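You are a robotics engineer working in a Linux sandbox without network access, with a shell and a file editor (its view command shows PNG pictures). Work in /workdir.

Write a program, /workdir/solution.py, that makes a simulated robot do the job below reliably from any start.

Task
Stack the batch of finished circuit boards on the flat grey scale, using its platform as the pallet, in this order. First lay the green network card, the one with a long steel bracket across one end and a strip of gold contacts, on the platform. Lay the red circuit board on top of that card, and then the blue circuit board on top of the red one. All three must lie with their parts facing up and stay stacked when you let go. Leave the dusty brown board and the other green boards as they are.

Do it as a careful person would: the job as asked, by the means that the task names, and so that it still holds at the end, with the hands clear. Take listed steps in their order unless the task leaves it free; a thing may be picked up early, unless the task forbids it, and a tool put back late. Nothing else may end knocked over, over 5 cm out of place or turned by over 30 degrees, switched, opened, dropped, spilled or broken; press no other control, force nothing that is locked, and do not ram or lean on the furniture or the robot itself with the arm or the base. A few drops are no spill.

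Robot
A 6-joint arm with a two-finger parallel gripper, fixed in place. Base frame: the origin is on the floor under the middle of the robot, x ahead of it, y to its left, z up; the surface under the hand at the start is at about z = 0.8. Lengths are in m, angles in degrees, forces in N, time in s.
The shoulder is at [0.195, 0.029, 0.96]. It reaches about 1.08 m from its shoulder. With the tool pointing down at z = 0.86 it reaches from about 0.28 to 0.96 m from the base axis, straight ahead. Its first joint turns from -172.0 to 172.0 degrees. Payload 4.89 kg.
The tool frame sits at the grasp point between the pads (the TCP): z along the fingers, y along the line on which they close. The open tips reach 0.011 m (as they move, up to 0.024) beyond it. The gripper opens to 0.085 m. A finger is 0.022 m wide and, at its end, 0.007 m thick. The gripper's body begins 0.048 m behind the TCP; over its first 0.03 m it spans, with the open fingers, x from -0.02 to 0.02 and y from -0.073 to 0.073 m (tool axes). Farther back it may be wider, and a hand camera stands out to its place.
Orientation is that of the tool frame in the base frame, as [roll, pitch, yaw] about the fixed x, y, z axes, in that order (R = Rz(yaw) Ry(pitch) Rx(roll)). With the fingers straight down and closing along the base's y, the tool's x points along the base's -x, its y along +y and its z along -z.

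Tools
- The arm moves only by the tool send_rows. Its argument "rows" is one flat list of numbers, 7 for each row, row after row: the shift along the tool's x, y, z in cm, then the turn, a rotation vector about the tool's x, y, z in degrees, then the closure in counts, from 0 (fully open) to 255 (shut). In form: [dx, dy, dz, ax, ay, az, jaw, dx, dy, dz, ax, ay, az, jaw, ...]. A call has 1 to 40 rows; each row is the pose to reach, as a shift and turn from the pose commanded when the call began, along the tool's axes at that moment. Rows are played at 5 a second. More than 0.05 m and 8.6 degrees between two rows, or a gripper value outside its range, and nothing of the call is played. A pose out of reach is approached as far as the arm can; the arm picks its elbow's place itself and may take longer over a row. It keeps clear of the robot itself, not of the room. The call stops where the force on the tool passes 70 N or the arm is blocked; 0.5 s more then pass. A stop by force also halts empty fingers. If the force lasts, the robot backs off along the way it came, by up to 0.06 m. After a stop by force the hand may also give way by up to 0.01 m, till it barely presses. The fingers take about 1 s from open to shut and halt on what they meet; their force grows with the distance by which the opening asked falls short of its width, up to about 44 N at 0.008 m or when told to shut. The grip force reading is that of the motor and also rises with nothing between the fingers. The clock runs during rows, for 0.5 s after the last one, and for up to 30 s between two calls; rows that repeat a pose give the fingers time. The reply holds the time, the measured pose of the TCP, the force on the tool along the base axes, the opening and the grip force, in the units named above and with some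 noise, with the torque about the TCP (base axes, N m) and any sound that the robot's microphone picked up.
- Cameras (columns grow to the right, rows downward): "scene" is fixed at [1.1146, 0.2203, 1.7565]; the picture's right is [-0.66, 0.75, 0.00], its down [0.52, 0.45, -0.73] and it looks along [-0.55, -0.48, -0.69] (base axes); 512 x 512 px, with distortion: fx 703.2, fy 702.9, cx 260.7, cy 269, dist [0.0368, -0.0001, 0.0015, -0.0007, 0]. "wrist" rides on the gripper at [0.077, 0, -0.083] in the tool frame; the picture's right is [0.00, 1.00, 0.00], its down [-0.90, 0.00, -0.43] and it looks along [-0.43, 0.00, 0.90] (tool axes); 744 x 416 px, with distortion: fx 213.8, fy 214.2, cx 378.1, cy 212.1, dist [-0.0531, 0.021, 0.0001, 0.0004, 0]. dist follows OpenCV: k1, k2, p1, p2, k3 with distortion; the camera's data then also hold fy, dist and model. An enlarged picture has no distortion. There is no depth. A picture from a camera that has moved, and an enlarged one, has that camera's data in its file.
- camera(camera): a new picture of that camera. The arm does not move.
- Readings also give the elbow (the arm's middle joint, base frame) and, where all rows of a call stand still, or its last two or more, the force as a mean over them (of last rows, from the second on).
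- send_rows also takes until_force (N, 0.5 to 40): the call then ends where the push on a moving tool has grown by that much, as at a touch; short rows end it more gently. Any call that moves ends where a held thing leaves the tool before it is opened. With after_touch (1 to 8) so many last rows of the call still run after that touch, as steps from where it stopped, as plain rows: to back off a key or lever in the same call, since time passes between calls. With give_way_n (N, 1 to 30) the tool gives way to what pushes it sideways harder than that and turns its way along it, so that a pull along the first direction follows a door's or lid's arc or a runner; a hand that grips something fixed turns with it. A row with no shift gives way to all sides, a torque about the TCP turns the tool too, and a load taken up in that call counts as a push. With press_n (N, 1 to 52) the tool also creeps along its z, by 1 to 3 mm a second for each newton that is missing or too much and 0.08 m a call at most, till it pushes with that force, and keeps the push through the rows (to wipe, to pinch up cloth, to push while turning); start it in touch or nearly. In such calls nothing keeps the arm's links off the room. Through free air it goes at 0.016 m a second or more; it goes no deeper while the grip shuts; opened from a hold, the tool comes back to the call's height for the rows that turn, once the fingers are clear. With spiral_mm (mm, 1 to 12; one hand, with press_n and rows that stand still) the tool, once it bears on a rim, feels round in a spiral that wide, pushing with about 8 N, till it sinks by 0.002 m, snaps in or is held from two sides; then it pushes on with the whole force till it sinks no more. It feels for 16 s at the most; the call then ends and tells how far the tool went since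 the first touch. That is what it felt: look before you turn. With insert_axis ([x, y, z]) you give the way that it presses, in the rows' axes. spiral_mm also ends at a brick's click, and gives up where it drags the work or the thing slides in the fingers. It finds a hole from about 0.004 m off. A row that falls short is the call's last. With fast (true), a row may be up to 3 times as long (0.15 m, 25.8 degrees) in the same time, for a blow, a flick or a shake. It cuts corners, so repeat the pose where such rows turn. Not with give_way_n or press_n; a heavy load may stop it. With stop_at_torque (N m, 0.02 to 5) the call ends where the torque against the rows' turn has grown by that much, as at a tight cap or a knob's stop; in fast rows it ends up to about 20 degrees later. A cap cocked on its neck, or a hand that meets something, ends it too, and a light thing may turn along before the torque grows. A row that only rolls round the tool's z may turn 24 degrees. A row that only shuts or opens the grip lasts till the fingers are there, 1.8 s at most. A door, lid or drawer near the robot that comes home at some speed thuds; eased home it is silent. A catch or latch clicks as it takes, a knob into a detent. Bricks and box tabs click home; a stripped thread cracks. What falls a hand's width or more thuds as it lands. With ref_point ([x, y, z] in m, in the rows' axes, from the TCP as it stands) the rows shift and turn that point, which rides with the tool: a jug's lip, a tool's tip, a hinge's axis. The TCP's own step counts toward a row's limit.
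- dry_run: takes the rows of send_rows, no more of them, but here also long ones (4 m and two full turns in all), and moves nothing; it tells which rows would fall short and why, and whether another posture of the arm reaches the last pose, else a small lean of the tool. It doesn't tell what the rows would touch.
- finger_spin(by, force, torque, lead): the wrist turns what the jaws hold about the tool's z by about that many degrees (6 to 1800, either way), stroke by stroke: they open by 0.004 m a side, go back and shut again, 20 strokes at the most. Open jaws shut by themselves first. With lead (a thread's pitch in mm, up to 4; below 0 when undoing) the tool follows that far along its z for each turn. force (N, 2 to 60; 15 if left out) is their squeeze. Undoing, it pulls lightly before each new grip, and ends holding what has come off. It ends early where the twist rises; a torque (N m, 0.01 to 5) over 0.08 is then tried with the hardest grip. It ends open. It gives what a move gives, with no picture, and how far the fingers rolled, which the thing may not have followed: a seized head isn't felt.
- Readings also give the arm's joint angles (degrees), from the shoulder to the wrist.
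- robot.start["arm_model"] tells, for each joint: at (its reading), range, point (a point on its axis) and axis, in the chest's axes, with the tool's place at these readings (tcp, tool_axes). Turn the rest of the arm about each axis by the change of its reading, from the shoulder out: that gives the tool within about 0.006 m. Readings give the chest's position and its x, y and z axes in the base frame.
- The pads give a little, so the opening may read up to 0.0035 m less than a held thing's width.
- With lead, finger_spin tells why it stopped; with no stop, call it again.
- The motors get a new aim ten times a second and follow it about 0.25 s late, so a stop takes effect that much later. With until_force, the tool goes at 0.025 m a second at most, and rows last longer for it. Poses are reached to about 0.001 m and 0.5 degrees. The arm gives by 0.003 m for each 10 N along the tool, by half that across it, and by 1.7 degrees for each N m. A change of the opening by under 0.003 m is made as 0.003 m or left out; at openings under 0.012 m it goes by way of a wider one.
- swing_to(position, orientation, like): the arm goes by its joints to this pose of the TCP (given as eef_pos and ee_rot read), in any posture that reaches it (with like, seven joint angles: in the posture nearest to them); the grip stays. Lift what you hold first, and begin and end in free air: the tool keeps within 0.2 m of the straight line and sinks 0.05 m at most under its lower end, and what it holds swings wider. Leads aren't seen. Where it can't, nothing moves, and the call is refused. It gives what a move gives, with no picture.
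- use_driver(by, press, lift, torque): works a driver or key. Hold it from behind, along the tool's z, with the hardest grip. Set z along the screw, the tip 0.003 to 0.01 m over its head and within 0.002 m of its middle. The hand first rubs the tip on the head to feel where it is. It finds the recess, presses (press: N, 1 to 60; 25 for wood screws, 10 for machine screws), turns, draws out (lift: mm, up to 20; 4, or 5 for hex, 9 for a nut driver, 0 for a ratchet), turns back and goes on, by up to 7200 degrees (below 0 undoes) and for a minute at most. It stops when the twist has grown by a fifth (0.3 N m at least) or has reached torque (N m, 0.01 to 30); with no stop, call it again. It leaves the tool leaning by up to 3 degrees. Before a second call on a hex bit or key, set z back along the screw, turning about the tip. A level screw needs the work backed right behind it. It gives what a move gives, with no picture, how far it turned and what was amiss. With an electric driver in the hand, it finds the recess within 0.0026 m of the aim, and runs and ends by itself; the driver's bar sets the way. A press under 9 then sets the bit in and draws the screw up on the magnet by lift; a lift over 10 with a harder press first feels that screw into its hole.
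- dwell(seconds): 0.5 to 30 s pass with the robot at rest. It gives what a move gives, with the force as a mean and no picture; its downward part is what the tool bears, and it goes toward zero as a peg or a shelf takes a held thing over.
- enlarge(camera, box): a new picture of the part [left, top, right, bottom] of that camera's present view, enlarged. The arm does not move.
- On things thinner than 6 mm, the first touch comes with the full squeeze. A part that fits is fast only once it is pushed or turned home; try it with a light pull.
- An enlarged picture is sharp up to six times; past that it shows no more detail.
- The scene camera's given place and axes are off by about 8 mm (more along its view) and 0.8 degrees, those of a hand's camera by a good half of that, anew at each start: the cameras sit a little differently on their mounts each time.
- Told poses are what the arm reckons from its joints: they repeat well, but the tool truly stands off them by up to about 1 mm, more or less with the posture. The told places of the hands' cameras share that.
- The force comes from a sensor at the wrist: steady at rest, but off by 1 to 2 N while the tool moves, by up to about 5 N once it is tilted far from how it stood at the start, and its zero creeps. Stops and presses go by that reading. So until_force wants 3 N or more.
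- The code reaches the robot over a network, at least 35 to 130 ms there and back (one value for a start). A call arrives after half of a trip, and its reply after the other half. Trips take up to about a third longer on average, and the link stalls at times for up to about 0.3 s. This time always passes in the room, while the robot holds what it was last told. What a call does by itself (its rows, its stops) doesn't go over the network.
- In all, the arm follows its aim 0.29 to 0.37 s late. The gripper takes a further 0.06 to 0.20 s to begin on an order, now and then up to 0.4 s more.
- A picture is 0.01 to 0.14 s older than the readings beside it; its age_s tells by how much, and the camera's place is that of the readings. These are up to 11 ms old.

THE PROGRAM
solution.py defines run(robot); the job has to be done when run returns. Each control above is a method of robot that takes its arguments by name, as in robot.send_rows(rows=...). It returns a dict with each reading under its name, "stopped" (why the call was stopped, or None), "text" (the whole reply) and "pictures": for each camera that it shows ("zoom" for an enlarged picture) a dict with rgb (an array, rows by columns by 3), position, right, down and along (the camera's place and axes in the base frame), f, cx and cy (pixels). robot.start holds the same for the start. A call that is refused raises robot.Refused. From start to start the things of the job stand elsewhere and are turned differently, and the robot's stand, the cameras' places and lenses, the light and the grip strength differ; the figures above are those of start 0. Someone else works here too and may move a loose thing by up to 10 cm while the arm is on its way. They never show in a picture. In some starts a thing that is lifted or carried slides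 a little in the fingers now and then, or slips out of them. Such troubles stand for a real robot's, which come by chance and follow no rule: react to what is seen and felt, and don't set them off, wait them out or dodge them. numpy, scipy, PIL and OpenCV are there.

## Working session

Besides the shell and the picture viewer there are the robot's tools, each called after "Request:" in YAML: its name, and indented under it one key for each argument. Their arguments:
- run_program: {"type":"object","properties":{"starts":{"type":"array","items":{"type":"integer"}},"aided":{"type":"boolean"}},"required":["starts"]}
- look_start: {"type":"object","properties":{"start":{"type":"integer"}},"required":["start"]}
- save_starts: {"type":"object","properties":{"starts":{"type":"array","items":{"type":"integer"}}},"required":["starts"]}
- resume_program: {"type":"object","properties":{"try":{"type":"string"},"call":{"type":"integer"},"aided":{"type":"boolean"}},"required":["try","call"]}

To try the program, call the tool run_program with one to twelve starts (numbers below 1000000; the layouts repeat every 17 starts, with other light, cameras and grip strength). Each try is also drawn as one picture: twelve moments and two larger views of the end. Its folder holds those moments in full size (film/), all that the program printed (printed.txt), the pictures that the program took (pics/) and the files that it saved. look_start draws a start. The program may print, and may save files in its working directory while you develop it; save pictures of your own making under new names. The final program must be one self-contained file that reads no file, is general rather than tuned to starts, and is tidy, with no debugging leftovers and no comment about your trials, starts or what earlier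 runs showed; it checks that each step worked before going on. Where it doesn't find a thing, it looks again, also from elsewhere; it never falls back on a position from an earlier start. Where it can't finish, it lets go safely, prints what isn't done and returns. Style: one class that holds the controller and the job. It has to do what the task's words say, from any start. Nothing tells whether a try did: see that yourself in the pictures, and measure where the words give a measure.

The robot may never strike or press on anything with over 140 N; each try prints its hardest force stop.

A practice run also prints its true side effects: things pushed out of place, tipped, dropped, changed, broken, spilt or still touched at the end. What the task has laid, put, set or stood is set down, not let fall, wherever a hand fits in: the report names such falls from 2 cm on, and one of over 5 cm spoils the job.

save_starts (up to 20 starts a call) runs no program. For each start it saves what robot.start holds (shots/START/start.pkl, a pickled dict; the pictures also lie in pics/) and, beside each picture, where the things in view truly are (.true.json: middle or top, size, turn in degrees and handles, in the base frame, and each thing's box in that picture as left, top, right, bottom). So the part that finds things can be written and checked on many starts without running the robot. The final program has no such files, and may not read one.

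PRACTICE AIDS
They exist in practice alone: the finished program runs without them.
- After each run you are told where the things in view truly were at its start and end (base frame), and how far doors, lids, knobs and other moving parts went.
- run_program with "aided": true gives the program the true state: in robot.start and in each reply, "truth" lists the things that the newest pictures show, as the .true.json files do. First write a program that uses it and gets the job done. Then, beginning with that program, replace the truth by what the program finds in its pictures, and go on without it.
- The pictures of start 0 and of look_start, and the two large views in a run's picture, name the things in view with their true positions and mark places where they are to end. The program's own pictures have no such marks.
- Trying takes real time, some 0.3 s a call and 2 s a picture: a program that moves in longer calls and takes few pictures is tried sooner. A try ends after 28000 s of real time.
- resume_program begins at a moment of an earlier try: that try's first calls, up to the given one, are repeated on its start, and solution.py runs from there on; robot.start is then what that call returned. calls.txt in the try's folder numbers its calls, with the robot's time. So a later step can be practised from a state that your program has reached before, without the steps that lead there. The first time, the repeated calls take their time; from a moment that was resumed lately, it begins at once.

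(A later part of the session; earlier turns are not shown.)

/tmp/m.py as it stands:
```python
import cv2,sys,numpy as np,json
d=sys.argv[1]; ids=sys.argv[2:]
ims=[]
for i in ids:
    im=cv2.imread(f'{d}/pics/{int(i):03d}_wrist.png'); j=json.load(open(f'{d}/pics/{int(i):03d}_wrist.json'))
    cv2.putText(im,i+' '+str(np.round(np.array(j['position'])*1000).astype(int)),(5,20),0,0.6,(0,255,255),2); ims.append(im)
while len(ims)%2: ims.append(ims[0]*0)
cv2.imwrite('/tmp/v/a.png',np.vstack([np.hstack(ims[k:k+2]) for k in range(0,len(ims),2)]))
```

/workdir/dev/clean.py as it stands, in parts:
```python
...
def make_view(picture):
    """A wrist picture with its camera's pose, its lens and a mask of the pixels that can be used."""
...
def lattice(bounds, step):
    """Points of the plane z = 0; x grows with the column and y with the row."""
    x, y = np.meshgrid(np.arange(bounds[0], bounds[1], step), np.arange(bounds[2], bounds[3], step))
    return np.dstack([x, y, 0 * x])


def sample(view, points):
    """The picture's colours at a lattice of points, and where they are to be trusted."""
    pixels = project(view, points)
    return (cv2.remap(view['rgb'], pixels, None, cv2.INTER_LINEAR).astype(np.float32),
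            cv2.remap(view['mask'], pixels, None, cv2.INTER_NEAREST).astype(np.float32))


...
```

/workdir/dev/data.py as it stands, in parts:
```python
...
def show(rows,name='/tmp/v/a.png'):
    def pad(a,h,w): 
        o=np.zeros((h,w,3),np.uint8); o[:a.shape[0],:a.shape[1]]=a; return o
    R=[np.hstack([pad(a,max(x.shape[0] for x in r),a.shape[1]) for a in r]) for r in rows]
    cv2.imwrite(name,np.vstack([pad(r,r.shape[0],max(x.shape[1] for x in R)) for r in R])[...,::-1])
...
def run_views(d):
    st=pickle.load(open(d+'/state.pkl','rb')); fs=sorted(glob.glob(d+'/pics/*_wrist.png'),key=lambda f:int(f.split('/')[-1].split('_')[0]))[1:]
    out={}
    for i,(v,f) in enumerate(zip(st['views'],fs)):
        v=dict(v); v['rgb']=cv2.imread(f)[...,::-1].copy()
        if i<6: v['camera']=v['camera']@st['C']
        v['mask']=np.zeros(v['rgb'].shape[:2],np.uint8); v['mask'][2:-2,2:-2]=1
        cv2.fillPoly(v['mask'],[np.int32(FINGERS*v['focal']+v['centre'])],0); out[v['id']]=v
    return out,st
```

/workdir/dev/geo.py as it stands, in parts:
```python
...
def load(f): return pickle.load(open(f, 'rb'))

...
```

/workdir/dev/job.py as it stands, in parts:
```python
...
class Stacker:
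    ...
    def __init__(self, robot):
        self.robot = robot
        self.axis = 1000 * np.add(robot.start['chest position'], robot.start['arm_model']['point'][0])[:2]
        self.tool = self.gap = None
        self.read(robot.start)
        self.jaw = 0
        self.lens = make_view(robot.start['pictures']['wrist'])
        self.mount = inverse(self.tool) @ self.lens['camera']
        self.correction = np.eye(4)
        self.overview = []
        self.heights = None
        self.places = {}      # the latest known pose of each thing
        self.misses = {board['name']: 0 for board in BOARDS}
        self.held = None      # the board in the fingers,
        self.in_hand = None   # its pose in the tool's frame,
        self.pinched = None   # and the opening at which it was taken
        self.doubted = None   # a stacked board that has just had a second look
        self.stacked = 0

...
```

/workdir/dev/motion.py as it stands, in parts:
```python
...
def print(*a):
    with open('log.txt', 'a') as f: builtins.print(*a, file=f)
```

View /tmp/v/b.png

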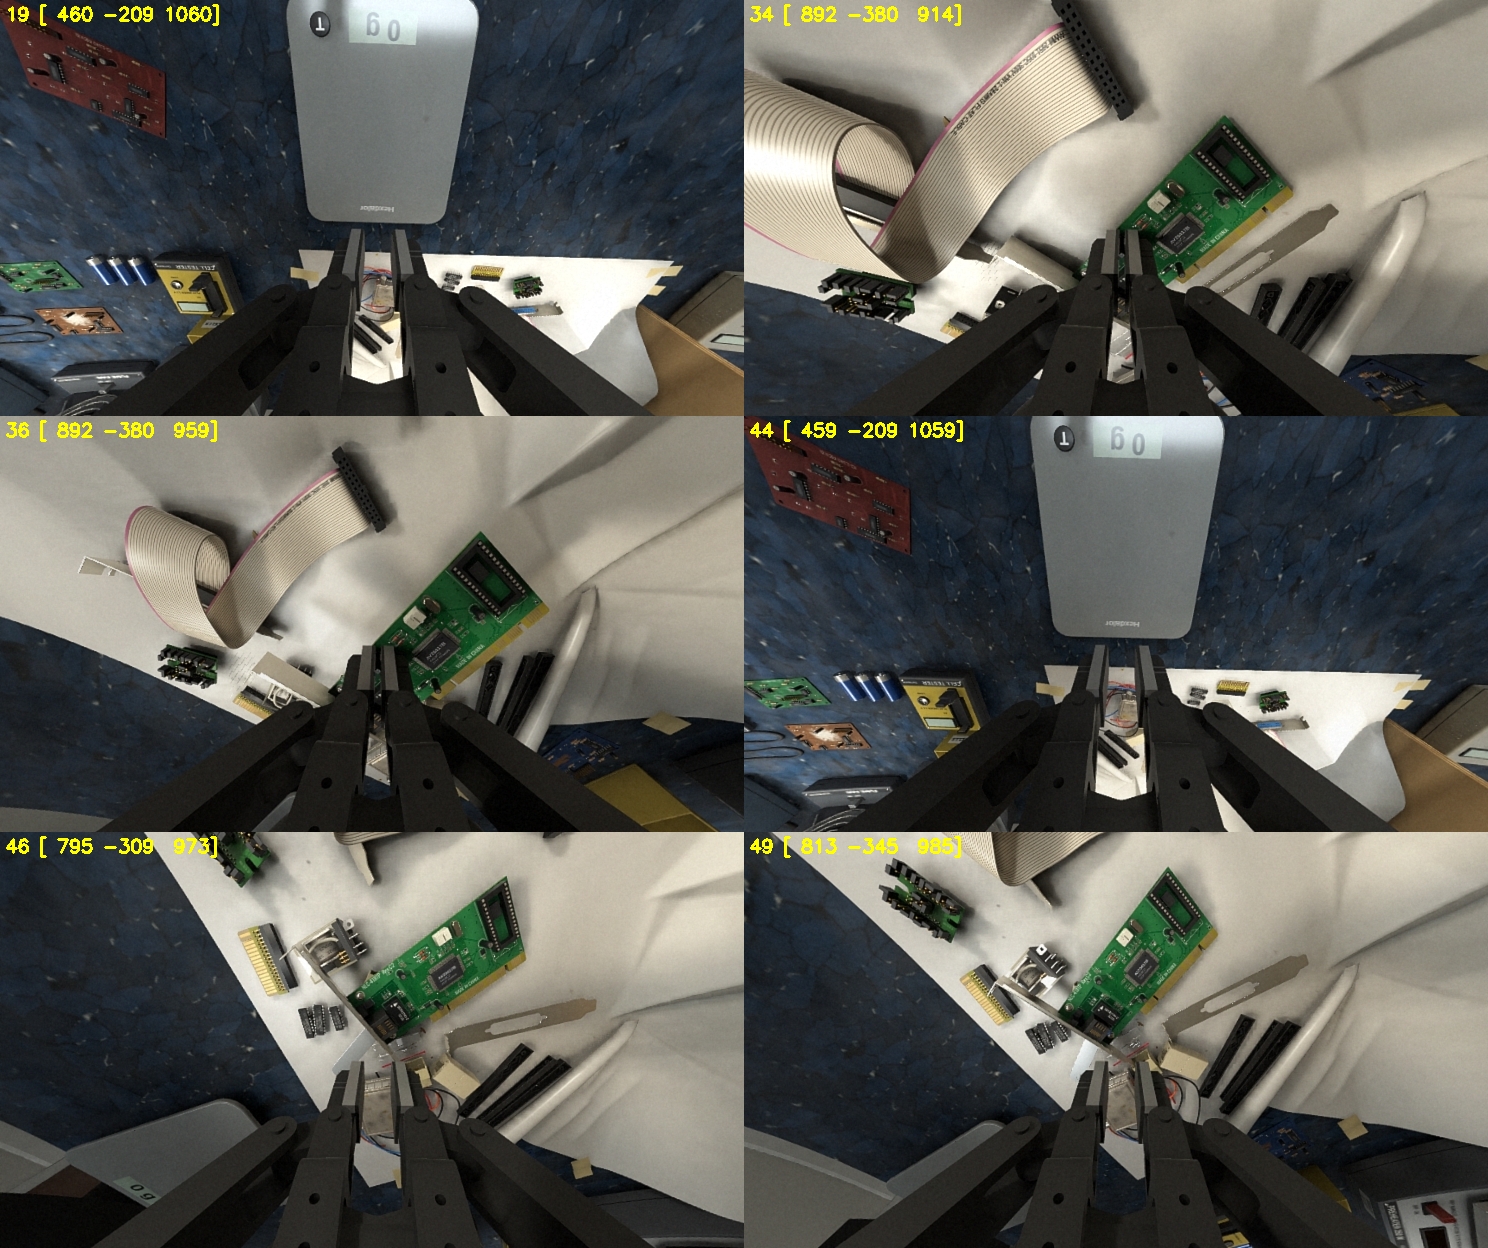

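View /tmp/v/a.png

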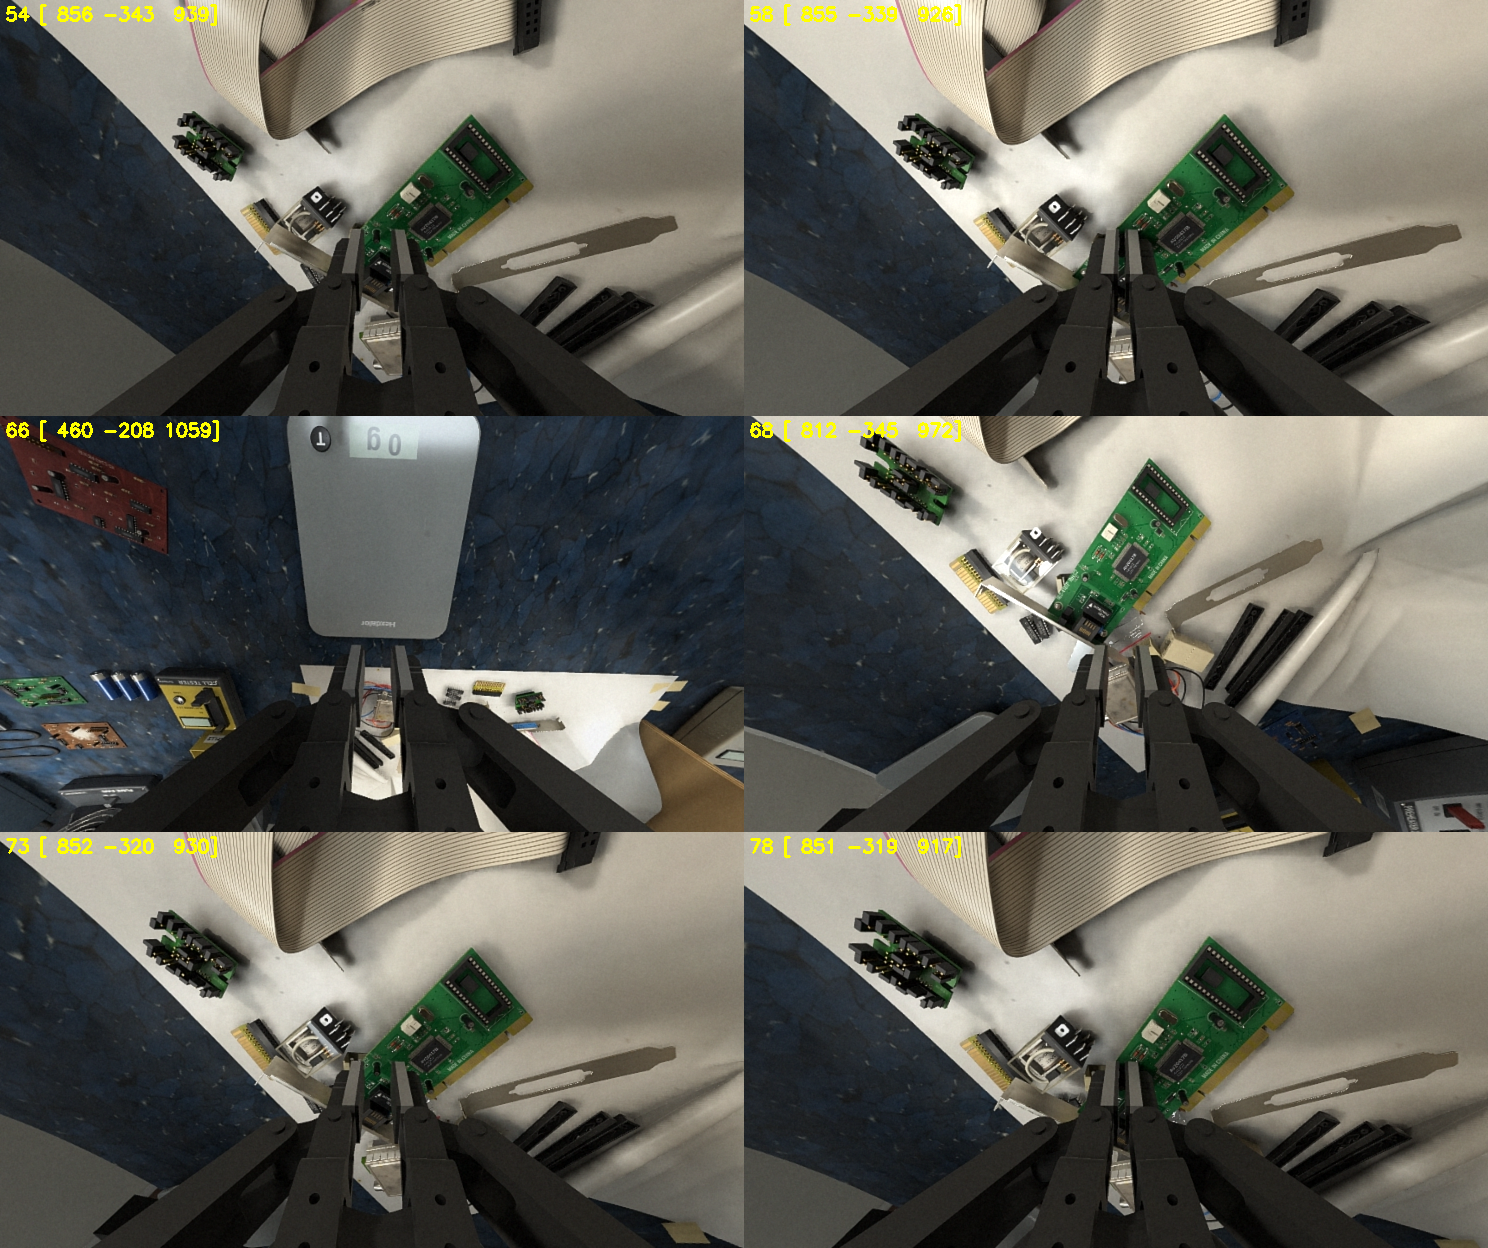

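```bash
cd /workdir && python /tmp/m.py runs/024_start110 23 80 89 92 94 99; grep -l "wire plug" -r shots | head -3; grep -h -A12 '"wire plug"' $(grep -l "wire plug" -r shots | head -1) | tr -d ' \n' | cut -c1-400
```

```text
(no output)
```

View /tmp/v/a.png

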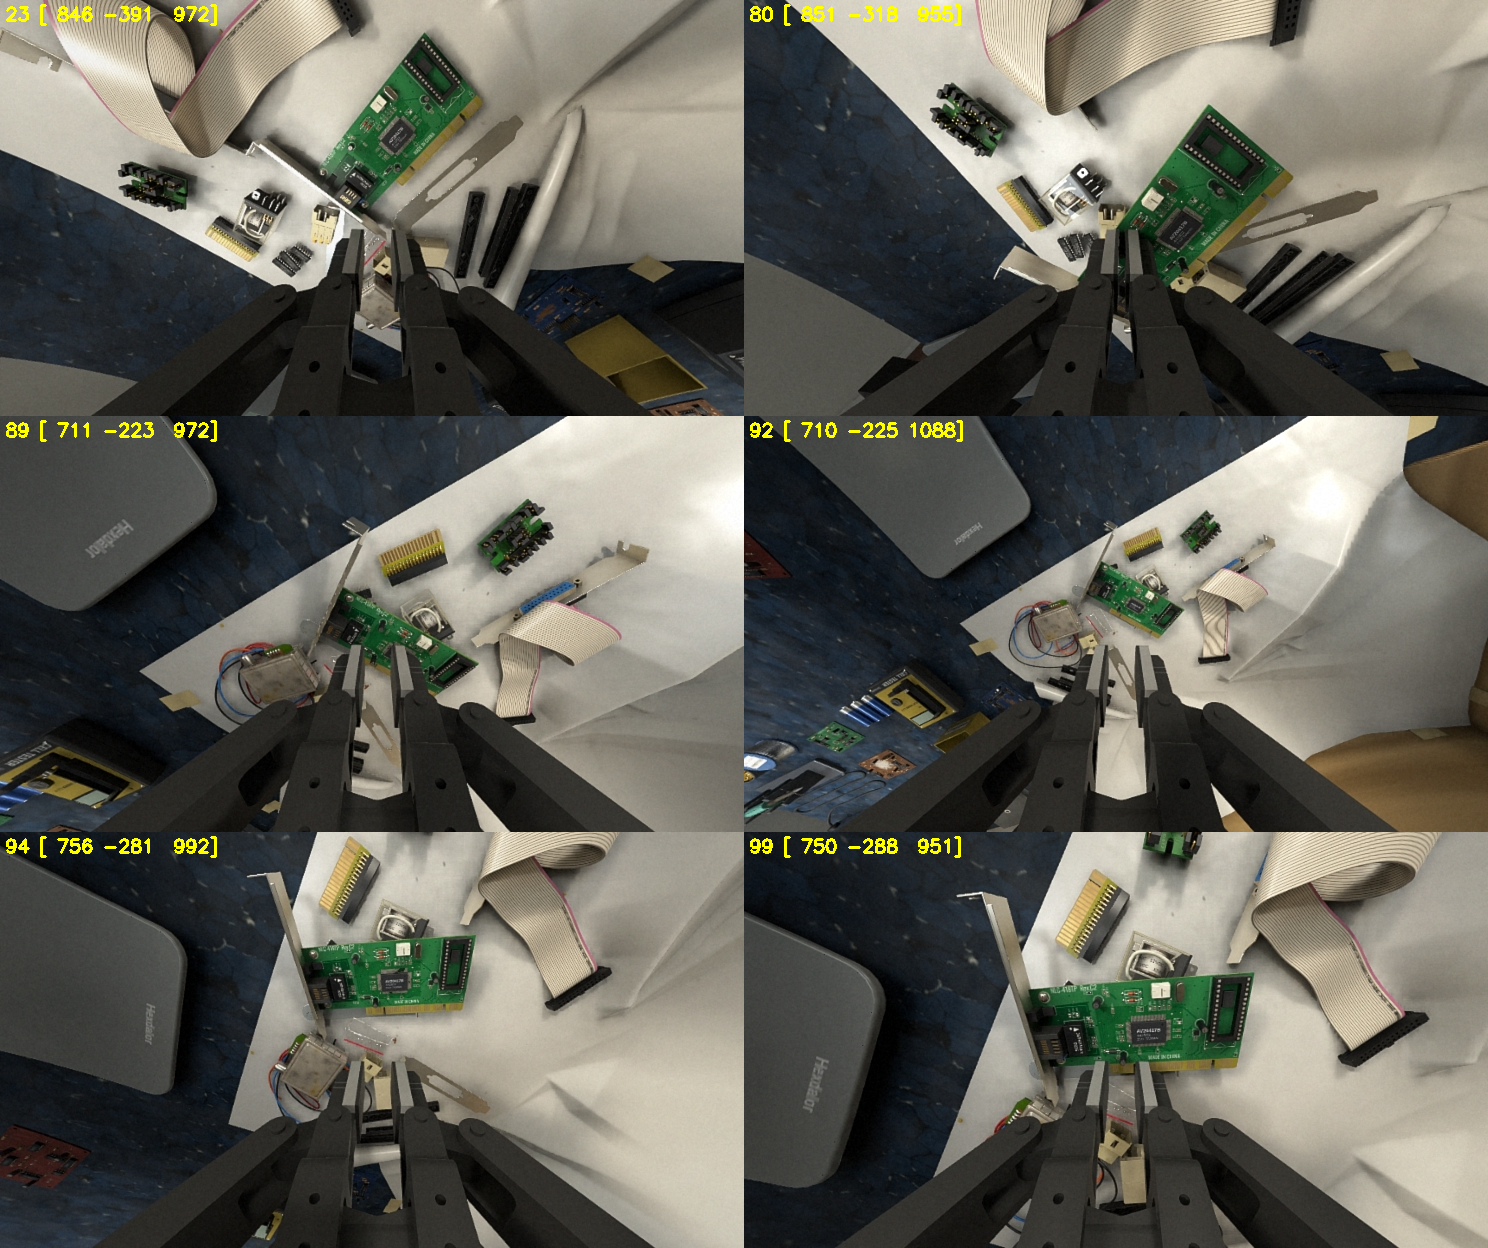

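```bash
cd /workdir && cat > /tmp/r.py <<'E'
from data import *
d=sys.argv[1]; b=[float(x) for x in sys.argv[2].split(',')]; step=float(sys.argv[3])
ims=[]
for i in sys.argv[4:]:
    j=json.load(open(f'{d}/pics/{int(i):03d}_wrist.json')); j['rgb']=cv2.imread(f'{d}/pics/{int(i):03d}_wrist.png')[...,::-1].copy()
    v=make_view(j); p,vis=sample(v,lattice(b,step)+(0,0,806)); im=np.uint8(p[::-1]).copy()
    cv2.putText(im,i,(5,20),0,0.6,(255,255,0),2); ims.append(im)
show([ims[k:k+4] for k in range(0,len(ims),4)])
E
dev/py /tmp/r.py runs/024_start110 620,820,-480,-260 0.55 9 11 46 49 68 89 94 99 106 109 92 14
```

```text
(no output)
```

View /tmp/v/a.png

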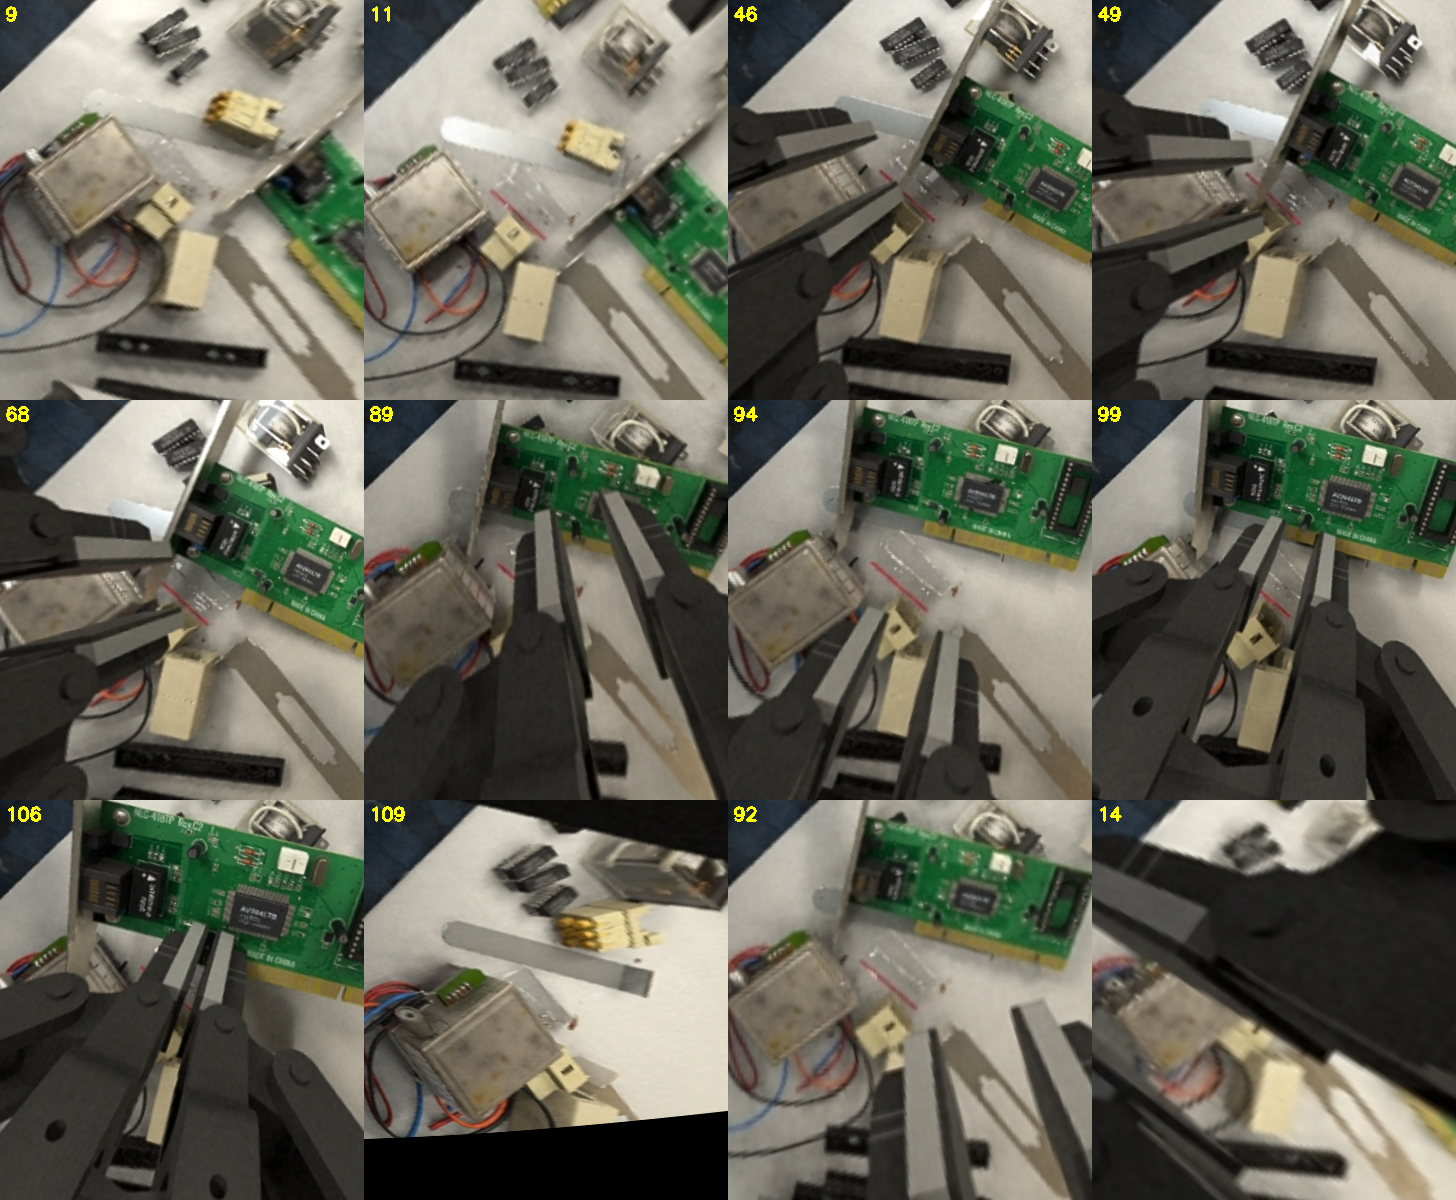

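```bash
cd /workdir && ls runs/024_start110/pics | grep png | tail -28 | tr '\n' ' '; sed -n 125,170p runs/024_start110/calls.txt | tr '\n' ';'; L=$(ls runs/024_start110/pics | grep wrist.png | cut -d_ -f1 | tail -15 | head -8); python /tmp/m.py runs/024_start110 $L
```

```text
094_wrist.png 099_wrist.png 103_wrist.png 106_wrist.png 109_wrist.png 111_wrist.png 114_wrist.png 120_wrist.png 123_wrist.png 127_wrist.png 131_wrist.png 137_wrist.png 139_wrist.png 142_wrist.png 144_wrist.png 147_wrist.png 153_wrist.png 156_wrist.png 160_wrist.png 165_wrist.png 171_wrist.png 175_wrist.png 180_wrist.png 182_wrist.png 186_wrist.png 188_wrist.png 190_wrist.png 196_wrist.png 125 282.2 s send_rows;126 283.8 s send_rows;127 285.6 s send_rows;128 287.1 s send_rows;129 287.2 s camera;130 309.9 s send_rows;131 309.9 s camera;132 311.7 s send_rows;133 313.5 s send_rows;134 315.7 s send_rows;135 315.8 s camera;136 317.3 s send_rows;137 319.5 s send_rows;138 321.0 s send_rows;139 322.5 s send_rows;140 322.6 s camera;141 324.2 s send_rows;142 325.5 s send_rows;143 327.1 s send_rows;144 328.7 s send_rows;145 328.8 s camera;146 330.6 s send_rows;147 332.5 s send_rows;148 334.7 s send_rows;149 334.8 s camera;150 336.3 s send_rows;151 338.6 s send_rows;152 340.0 s send_rows;153 341.6 s send_rows;154 341.7 s camera;155 343.8 s send_rows;156 343.9 s camera;157 349.0 s send_rows;158 350.0 s send_rows;159 350.1 s camera;160 353.0 s send_rows;161 353.1 s camera;162 354.6 s send_rows;163 354.7 s camera;164 356.5 s send_rows;165 358.5 s send_rows;166 360.1 s send_rows;167 361.9 s send_rows;168 363.7 s send_rows;169 363.8 s camera;170 365.9 s send_rows;
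```

View /tmp/v/a.png

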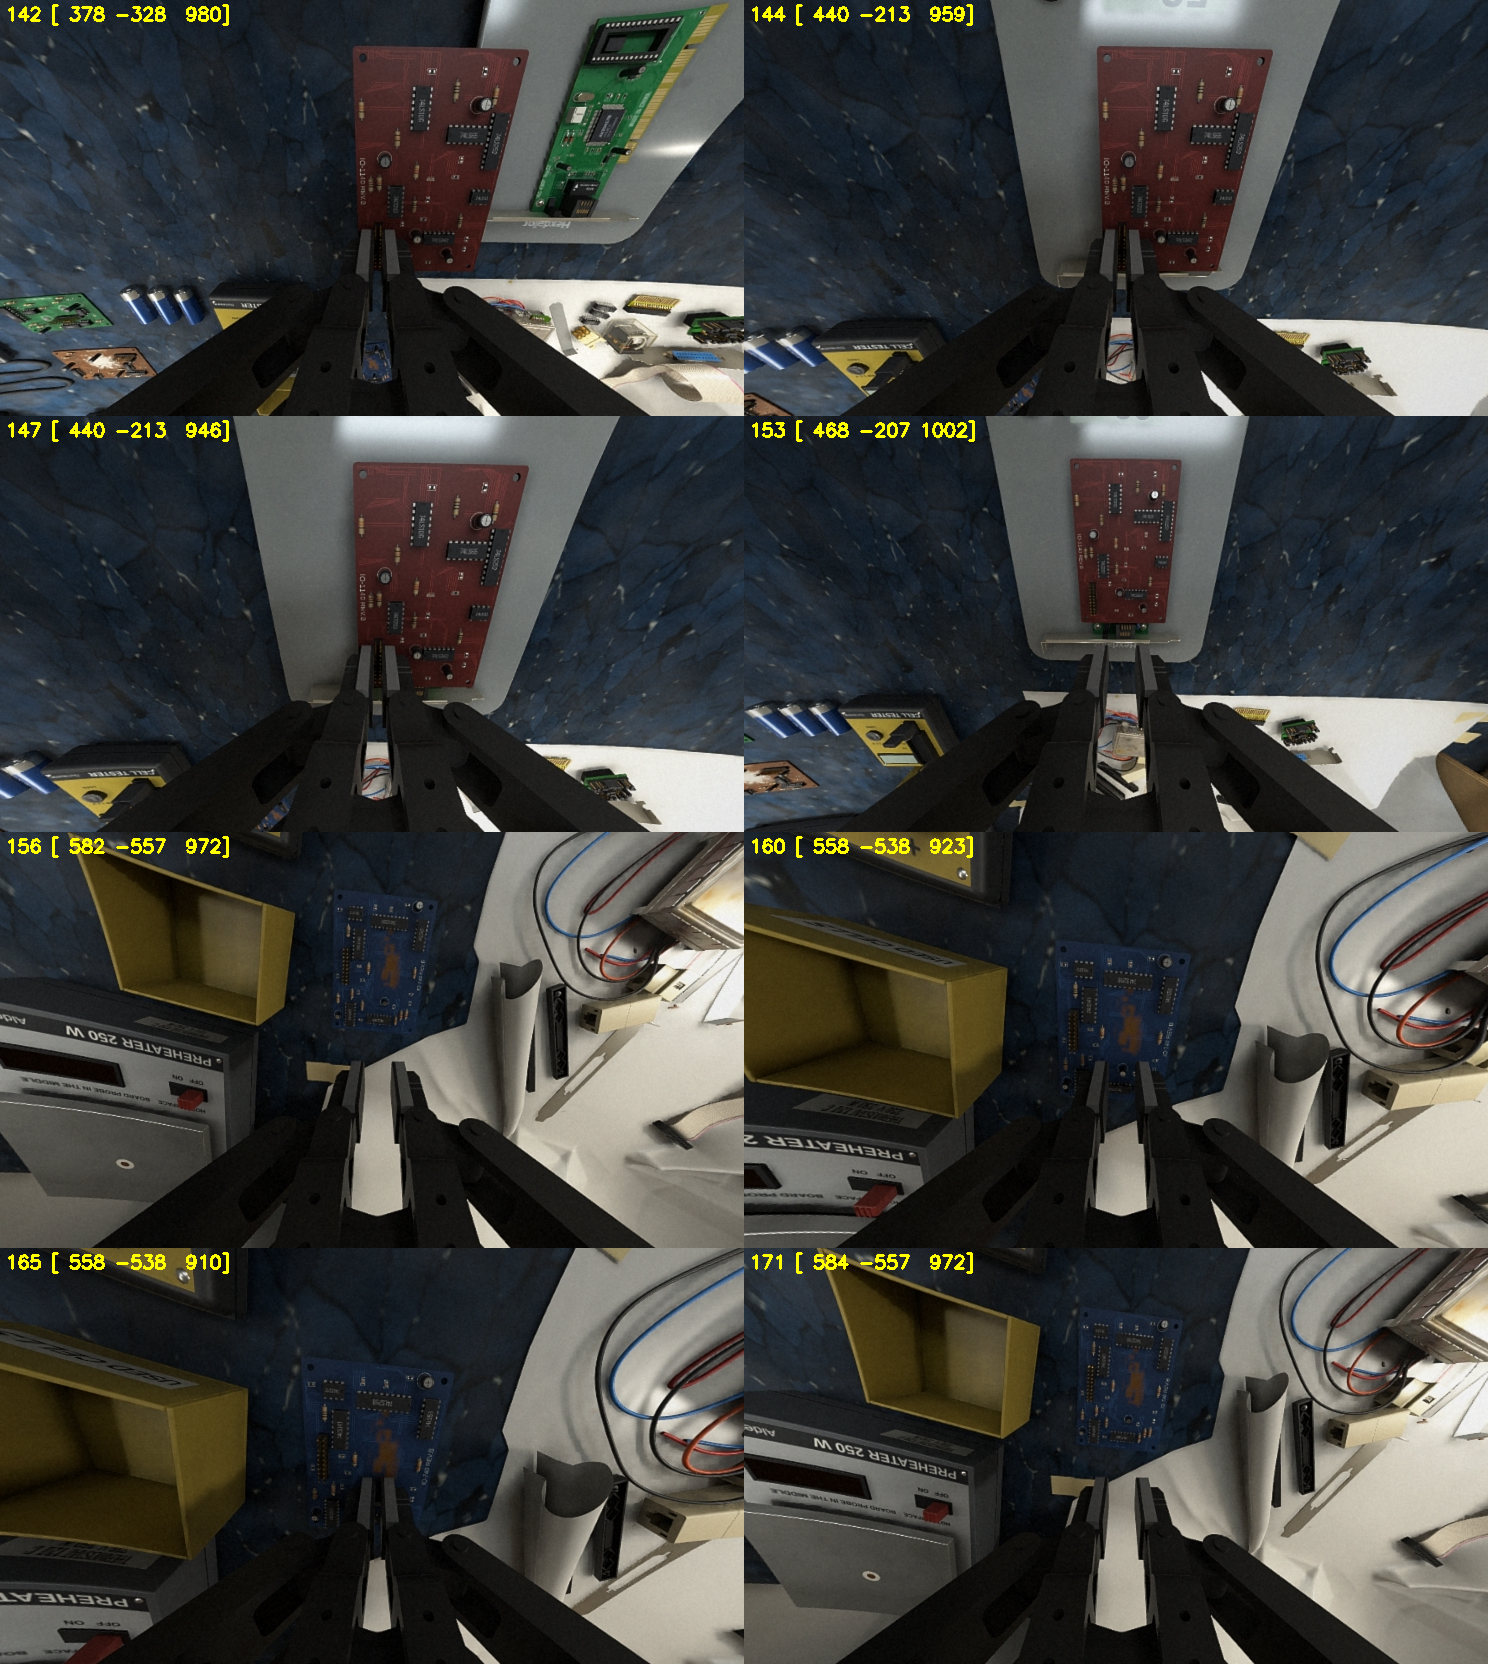

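```bash
cd /workdir && ls runs/022_start25/pics | grep wrist.png | tr '\n' ' ' && cat > /tmp/c.py <<'E'
from data import *
def crop(d,i,b=(660,770,-440,-330),z=808,step=0.25):
    j=json.load(open(f'{d}/pics/{int(i):03d}_wrist.json')); j['rgb']=cv2.imread(f'{d}/pics/{int(i):03d}_wrist.png')[...,::-1].copy()
    v=make_view(j); p,vis=sample(v,lattice(b,step)+(0,0,z)); im=np.uint8(p[::-1]).copy()
    cv2.putText(im,d[-7:]+' '+str(i)+' '+str(np.int32(v['camera'][:3,3])),(5,20),0,0.5,(255,255,0),2); return im
A='runs/024_start110';B='runs/022_start25'
fs=sorted(int(f.split('/')[-1][:3]) for f in glob.glob(B+'/pics/*_wrist.png'))
near=[i for i in fs if np.linalg.norm(np.array(json.load(open(f'{B}/pics/{i:03d}_wrist.json'))['position'])-(0.582,-0.557,0.972))<0.02]
print(near)
show([[crop(A,9),crop(A,11),crop(A,23)],[crop(A,46),crop(A,92),crop(A,99)],[crop(A,156),crop(B,near[0]),crop(A,109)]])
E
dev/py /tmp/c.py
```

```text
000_wrist.png 004_wrist.png 006_wrist.png 009_wrist.png 011_wrist.png 014_wrist.png 016_wrist.png 019_wrist.png 023_wrist.png 028_wrist.png 034_wrist.png 036_wrist.png 040_wrist.png 042_wrist.png 045_wrist.png 052_wrist.png 054_wrist.png 058_wrist.png 062_wrist.png 068_wrist.png 070_wrist.png 074_wrist.png 076_wrist.png 078_wrist.png 085_wrist.png 088_wrist.png 092_wrist.png 098_wrist.png 100_wrist.png 103_wrist.png 106_wrist.png 108_wrist.png 114_wrist.png [88]
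```

View /tmp/v/a.png

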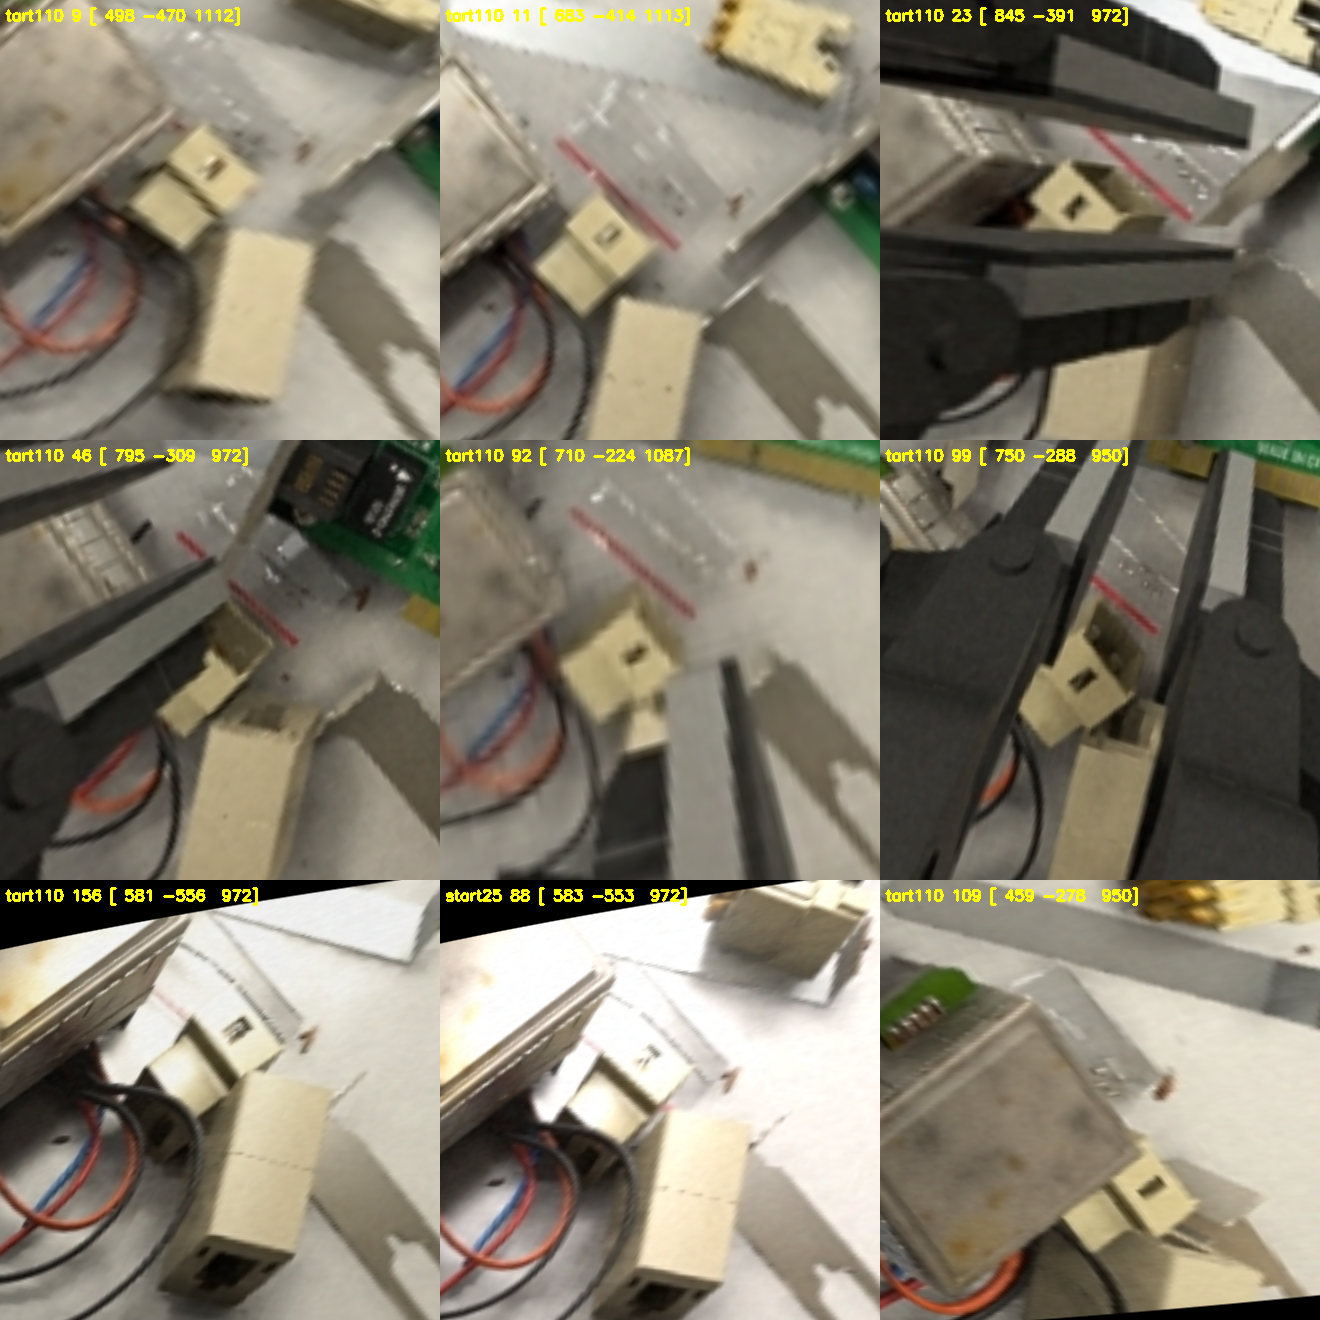

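```bash
cd /workdir && cat > /tmp/n.py <<'E'
from data import *
st=pickle.load(open('runs/022_start25/state.pkl','rb'))
T={}
for v in st['views']:
    for n,t in v['truth'].items(): T.setdefault(n,t)
for n,t in T.items(): print(n,np.int32(np.array(t['centre'])*1000),np.int32(np.array(t.get('size',[0]))*1000),t.get('yaw'))
E
dev/py /tmp/n.py; dev/py /tmp/r.py runs/024_start110 600,900,-520,-160 0.8 9 11 109 142 153 156 171 196
```

```text
network card [ 820 -385  811] [121 131  18] -137.0Traceback (most recent call last):
  File "/tmp/n.py", line 6, in <module>
    for n,t in T.items(): print(n,np.int32(np.array(t['centre'])*1000),np.int32(np.array(t.get('size',[0]))*1000),t.get('yaw'))
                                                    ~^^^^^^^^^^
KeyError: 'centre'
```

View /tmp/v/a.png

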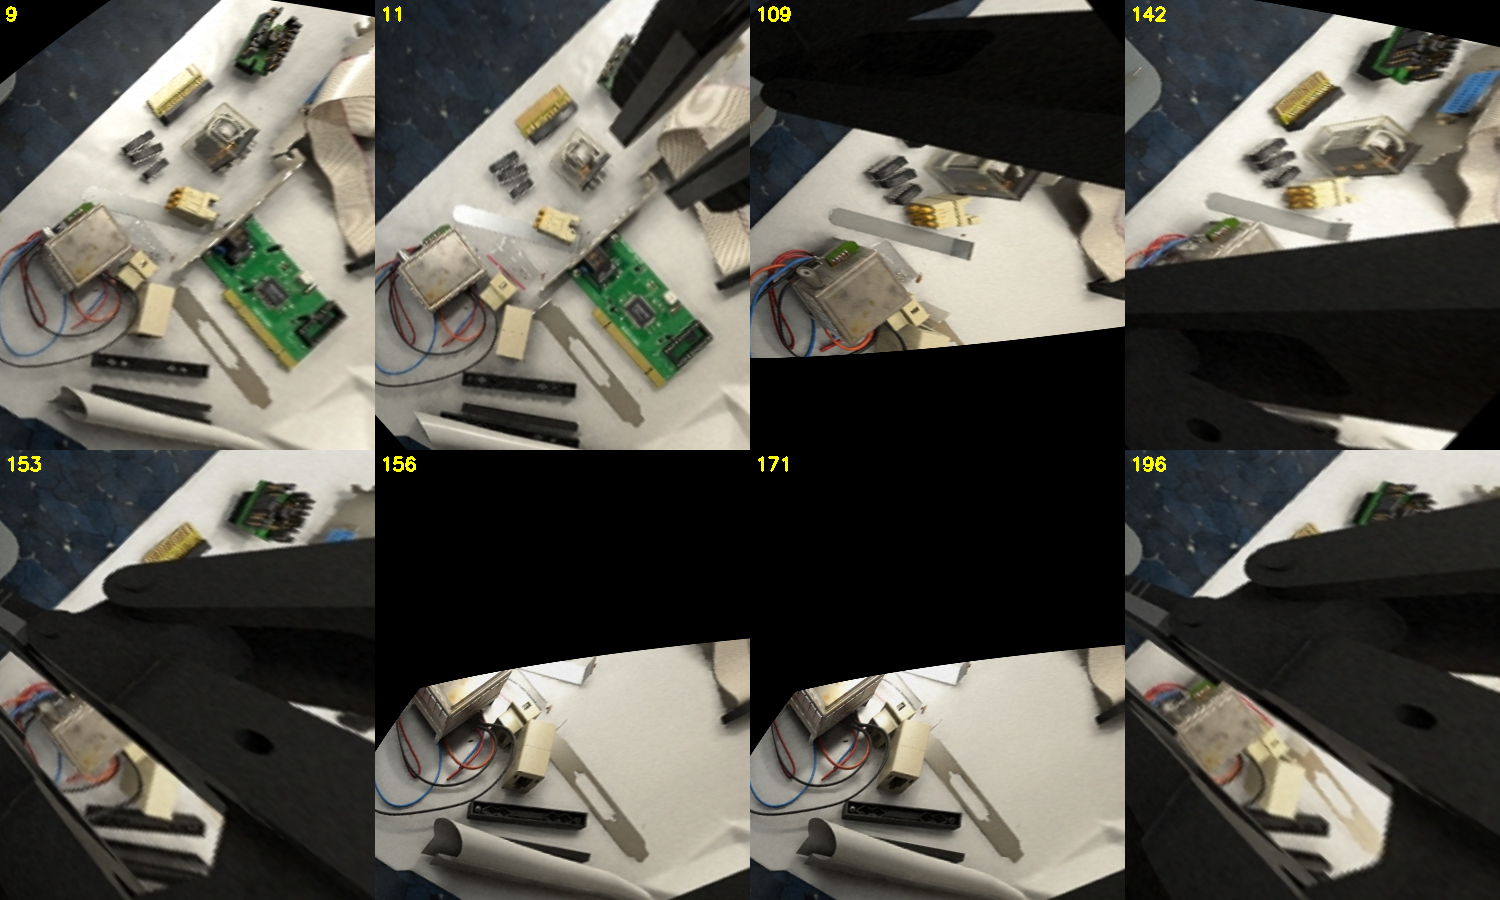

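```bash
cd /workdir && cat > /tmp/n.py <<'E'
from data import *
T={}
for d in ['runs/022_start25']+glob.glob('runs/02[123]*'):
    st=pickle.load(open(d+'/state.pkl','rb'))
    for v in st['views']:
        for n,t in v['truth'].items():
            if 'centre' in t: T.setdefault(n,(d[-7:],t))
for n,(d,t) in T.items(): print(d,n,np.int32(np.array(t['centre'])*1000),np.int32(np.array(t.get('size',[0]))*1000),t.get('yaw'))
E
dev/py /tmp/n.py
```

```text
start25 network card [ 820 -385  811] [121 131  18] -137.0
start25 donor board [ 253 -402  805] [112  70  10] -157.0
start25 blue circuit board [ 608 -569  805] [96 68 10] 146.0
start25 aa battery [ 377 -627  807] [50 14 15] -45.0
start25 cell tester load key [ 431 -585  828] [0] None
start25 cell contact slider [ 453 -537  839] [0] None
start25 board with two cracked joints [ 279 -753  805] [84 56 10] -131.0
start25 cell tester [ 456 -576  821] [ 96 110  42] -135.0
start25 solder reel [ 184 -799  812] [52 52 24] -127.0
start25 brass tip cleaner [ 136 -850  810] [58 58 20] -135.0
start25 parts scale tare button [ 381 -204  819] [0] None
start25 brown circuit board [ 354 -827  805] [96 68 10] -135.0
start25 used cell box [ 543 -653  821] [80 68 42] -135.0
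start25 sprung cell contact [ 459 -542  836] [0] None
start25 board preheater power switch [ 614 -724  851] [0] None
start25 black wire [ 657 -404  807] [0] None
start25 blue wire [ 643 -404  804] [0] None
start25 long drive rail [ 717 -497  805] [111  11   6] 169.0
start25 orange wire [ 652 -392  805] [0] None
start25 red wire [ 647 -388  803] [0] None
start25 slim drive rail [ 725 -485  805] [92  6  7] 171.0
start25 nylon plug [ 752 -334  808] [20 33 11] -111.0
start25 nylon socket [ 707 -387  809] [25 19 14] -133.0
start25 tin signal modulator [ 661 -368  813] [54 51 22] -143.0
start25 small zip bag [ 720 -364  803] [26 42  3] -134.0
start25 phone coupler [ 719 -418  810] [38 21 17] -102.0
start25 slot cover [ 720 -335  805] [ 15 102   8] -104.0
start25 clear relay [ 771 -287  812] [26 40 21] -128.0
start25 16-pin memory chip [ 724 -305  805] [19  8  7] -143.0
start25 20-pin memory chip marked 005 [ 717 -293  805] [24  8  7] -157.0
start25 20-pin memory chip marked 006 [ 710 -285  805] [25  8  7] -147.0
start25 port bracket [ 782 -443  807] [ 20 124  10] -139.0
start25 parts scale [ 481 -226  809] [170 220  18] -135.0
start25 short drive rail [ 724 -459  805] [90 11  6] 175.0
start25 ribbon cable header [ 903 -370  806] [48  6 10] -155.0
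start25 ribbon cable [ 872 -286  818] [0] None
start25 amber glue scrap [ 889 -297  802] [7 3 1] -170.0
start25 edge connector adapter [ 743 -246  804] [48 25  6] -140.0
start25 board splinter [ 681 -400  802] [4 1 1] -173.0
start29 insulating tape [ 523 -806 1229] [62 62 19] -135.0
start29 printer port bracket [ 781 -247  813] [120  24  21] -127.0
start29 board preheater [ 545 -799  828] [150 190  56] -135.0
start29 fume fan power switch [ 390 -940  831] [0] None
start29 iron stand [ 127 -898  825] [160  56  51] -135.0
start40 jumper board [ 767 -248  811] [39 27 19] -118.0
start32 soldering iron [ 192 -904  842] [190  15  15] -135.0
start32 fume fan [ 470 -958  884] [150 110 168] -135.0
start32 fan rotor [ 485 -973  896] [0] None
_start5 glue flake [ 604 -345  802] [3 2 1] -115.0
start36 iron lead [ 227 -964  804] [0] None
```

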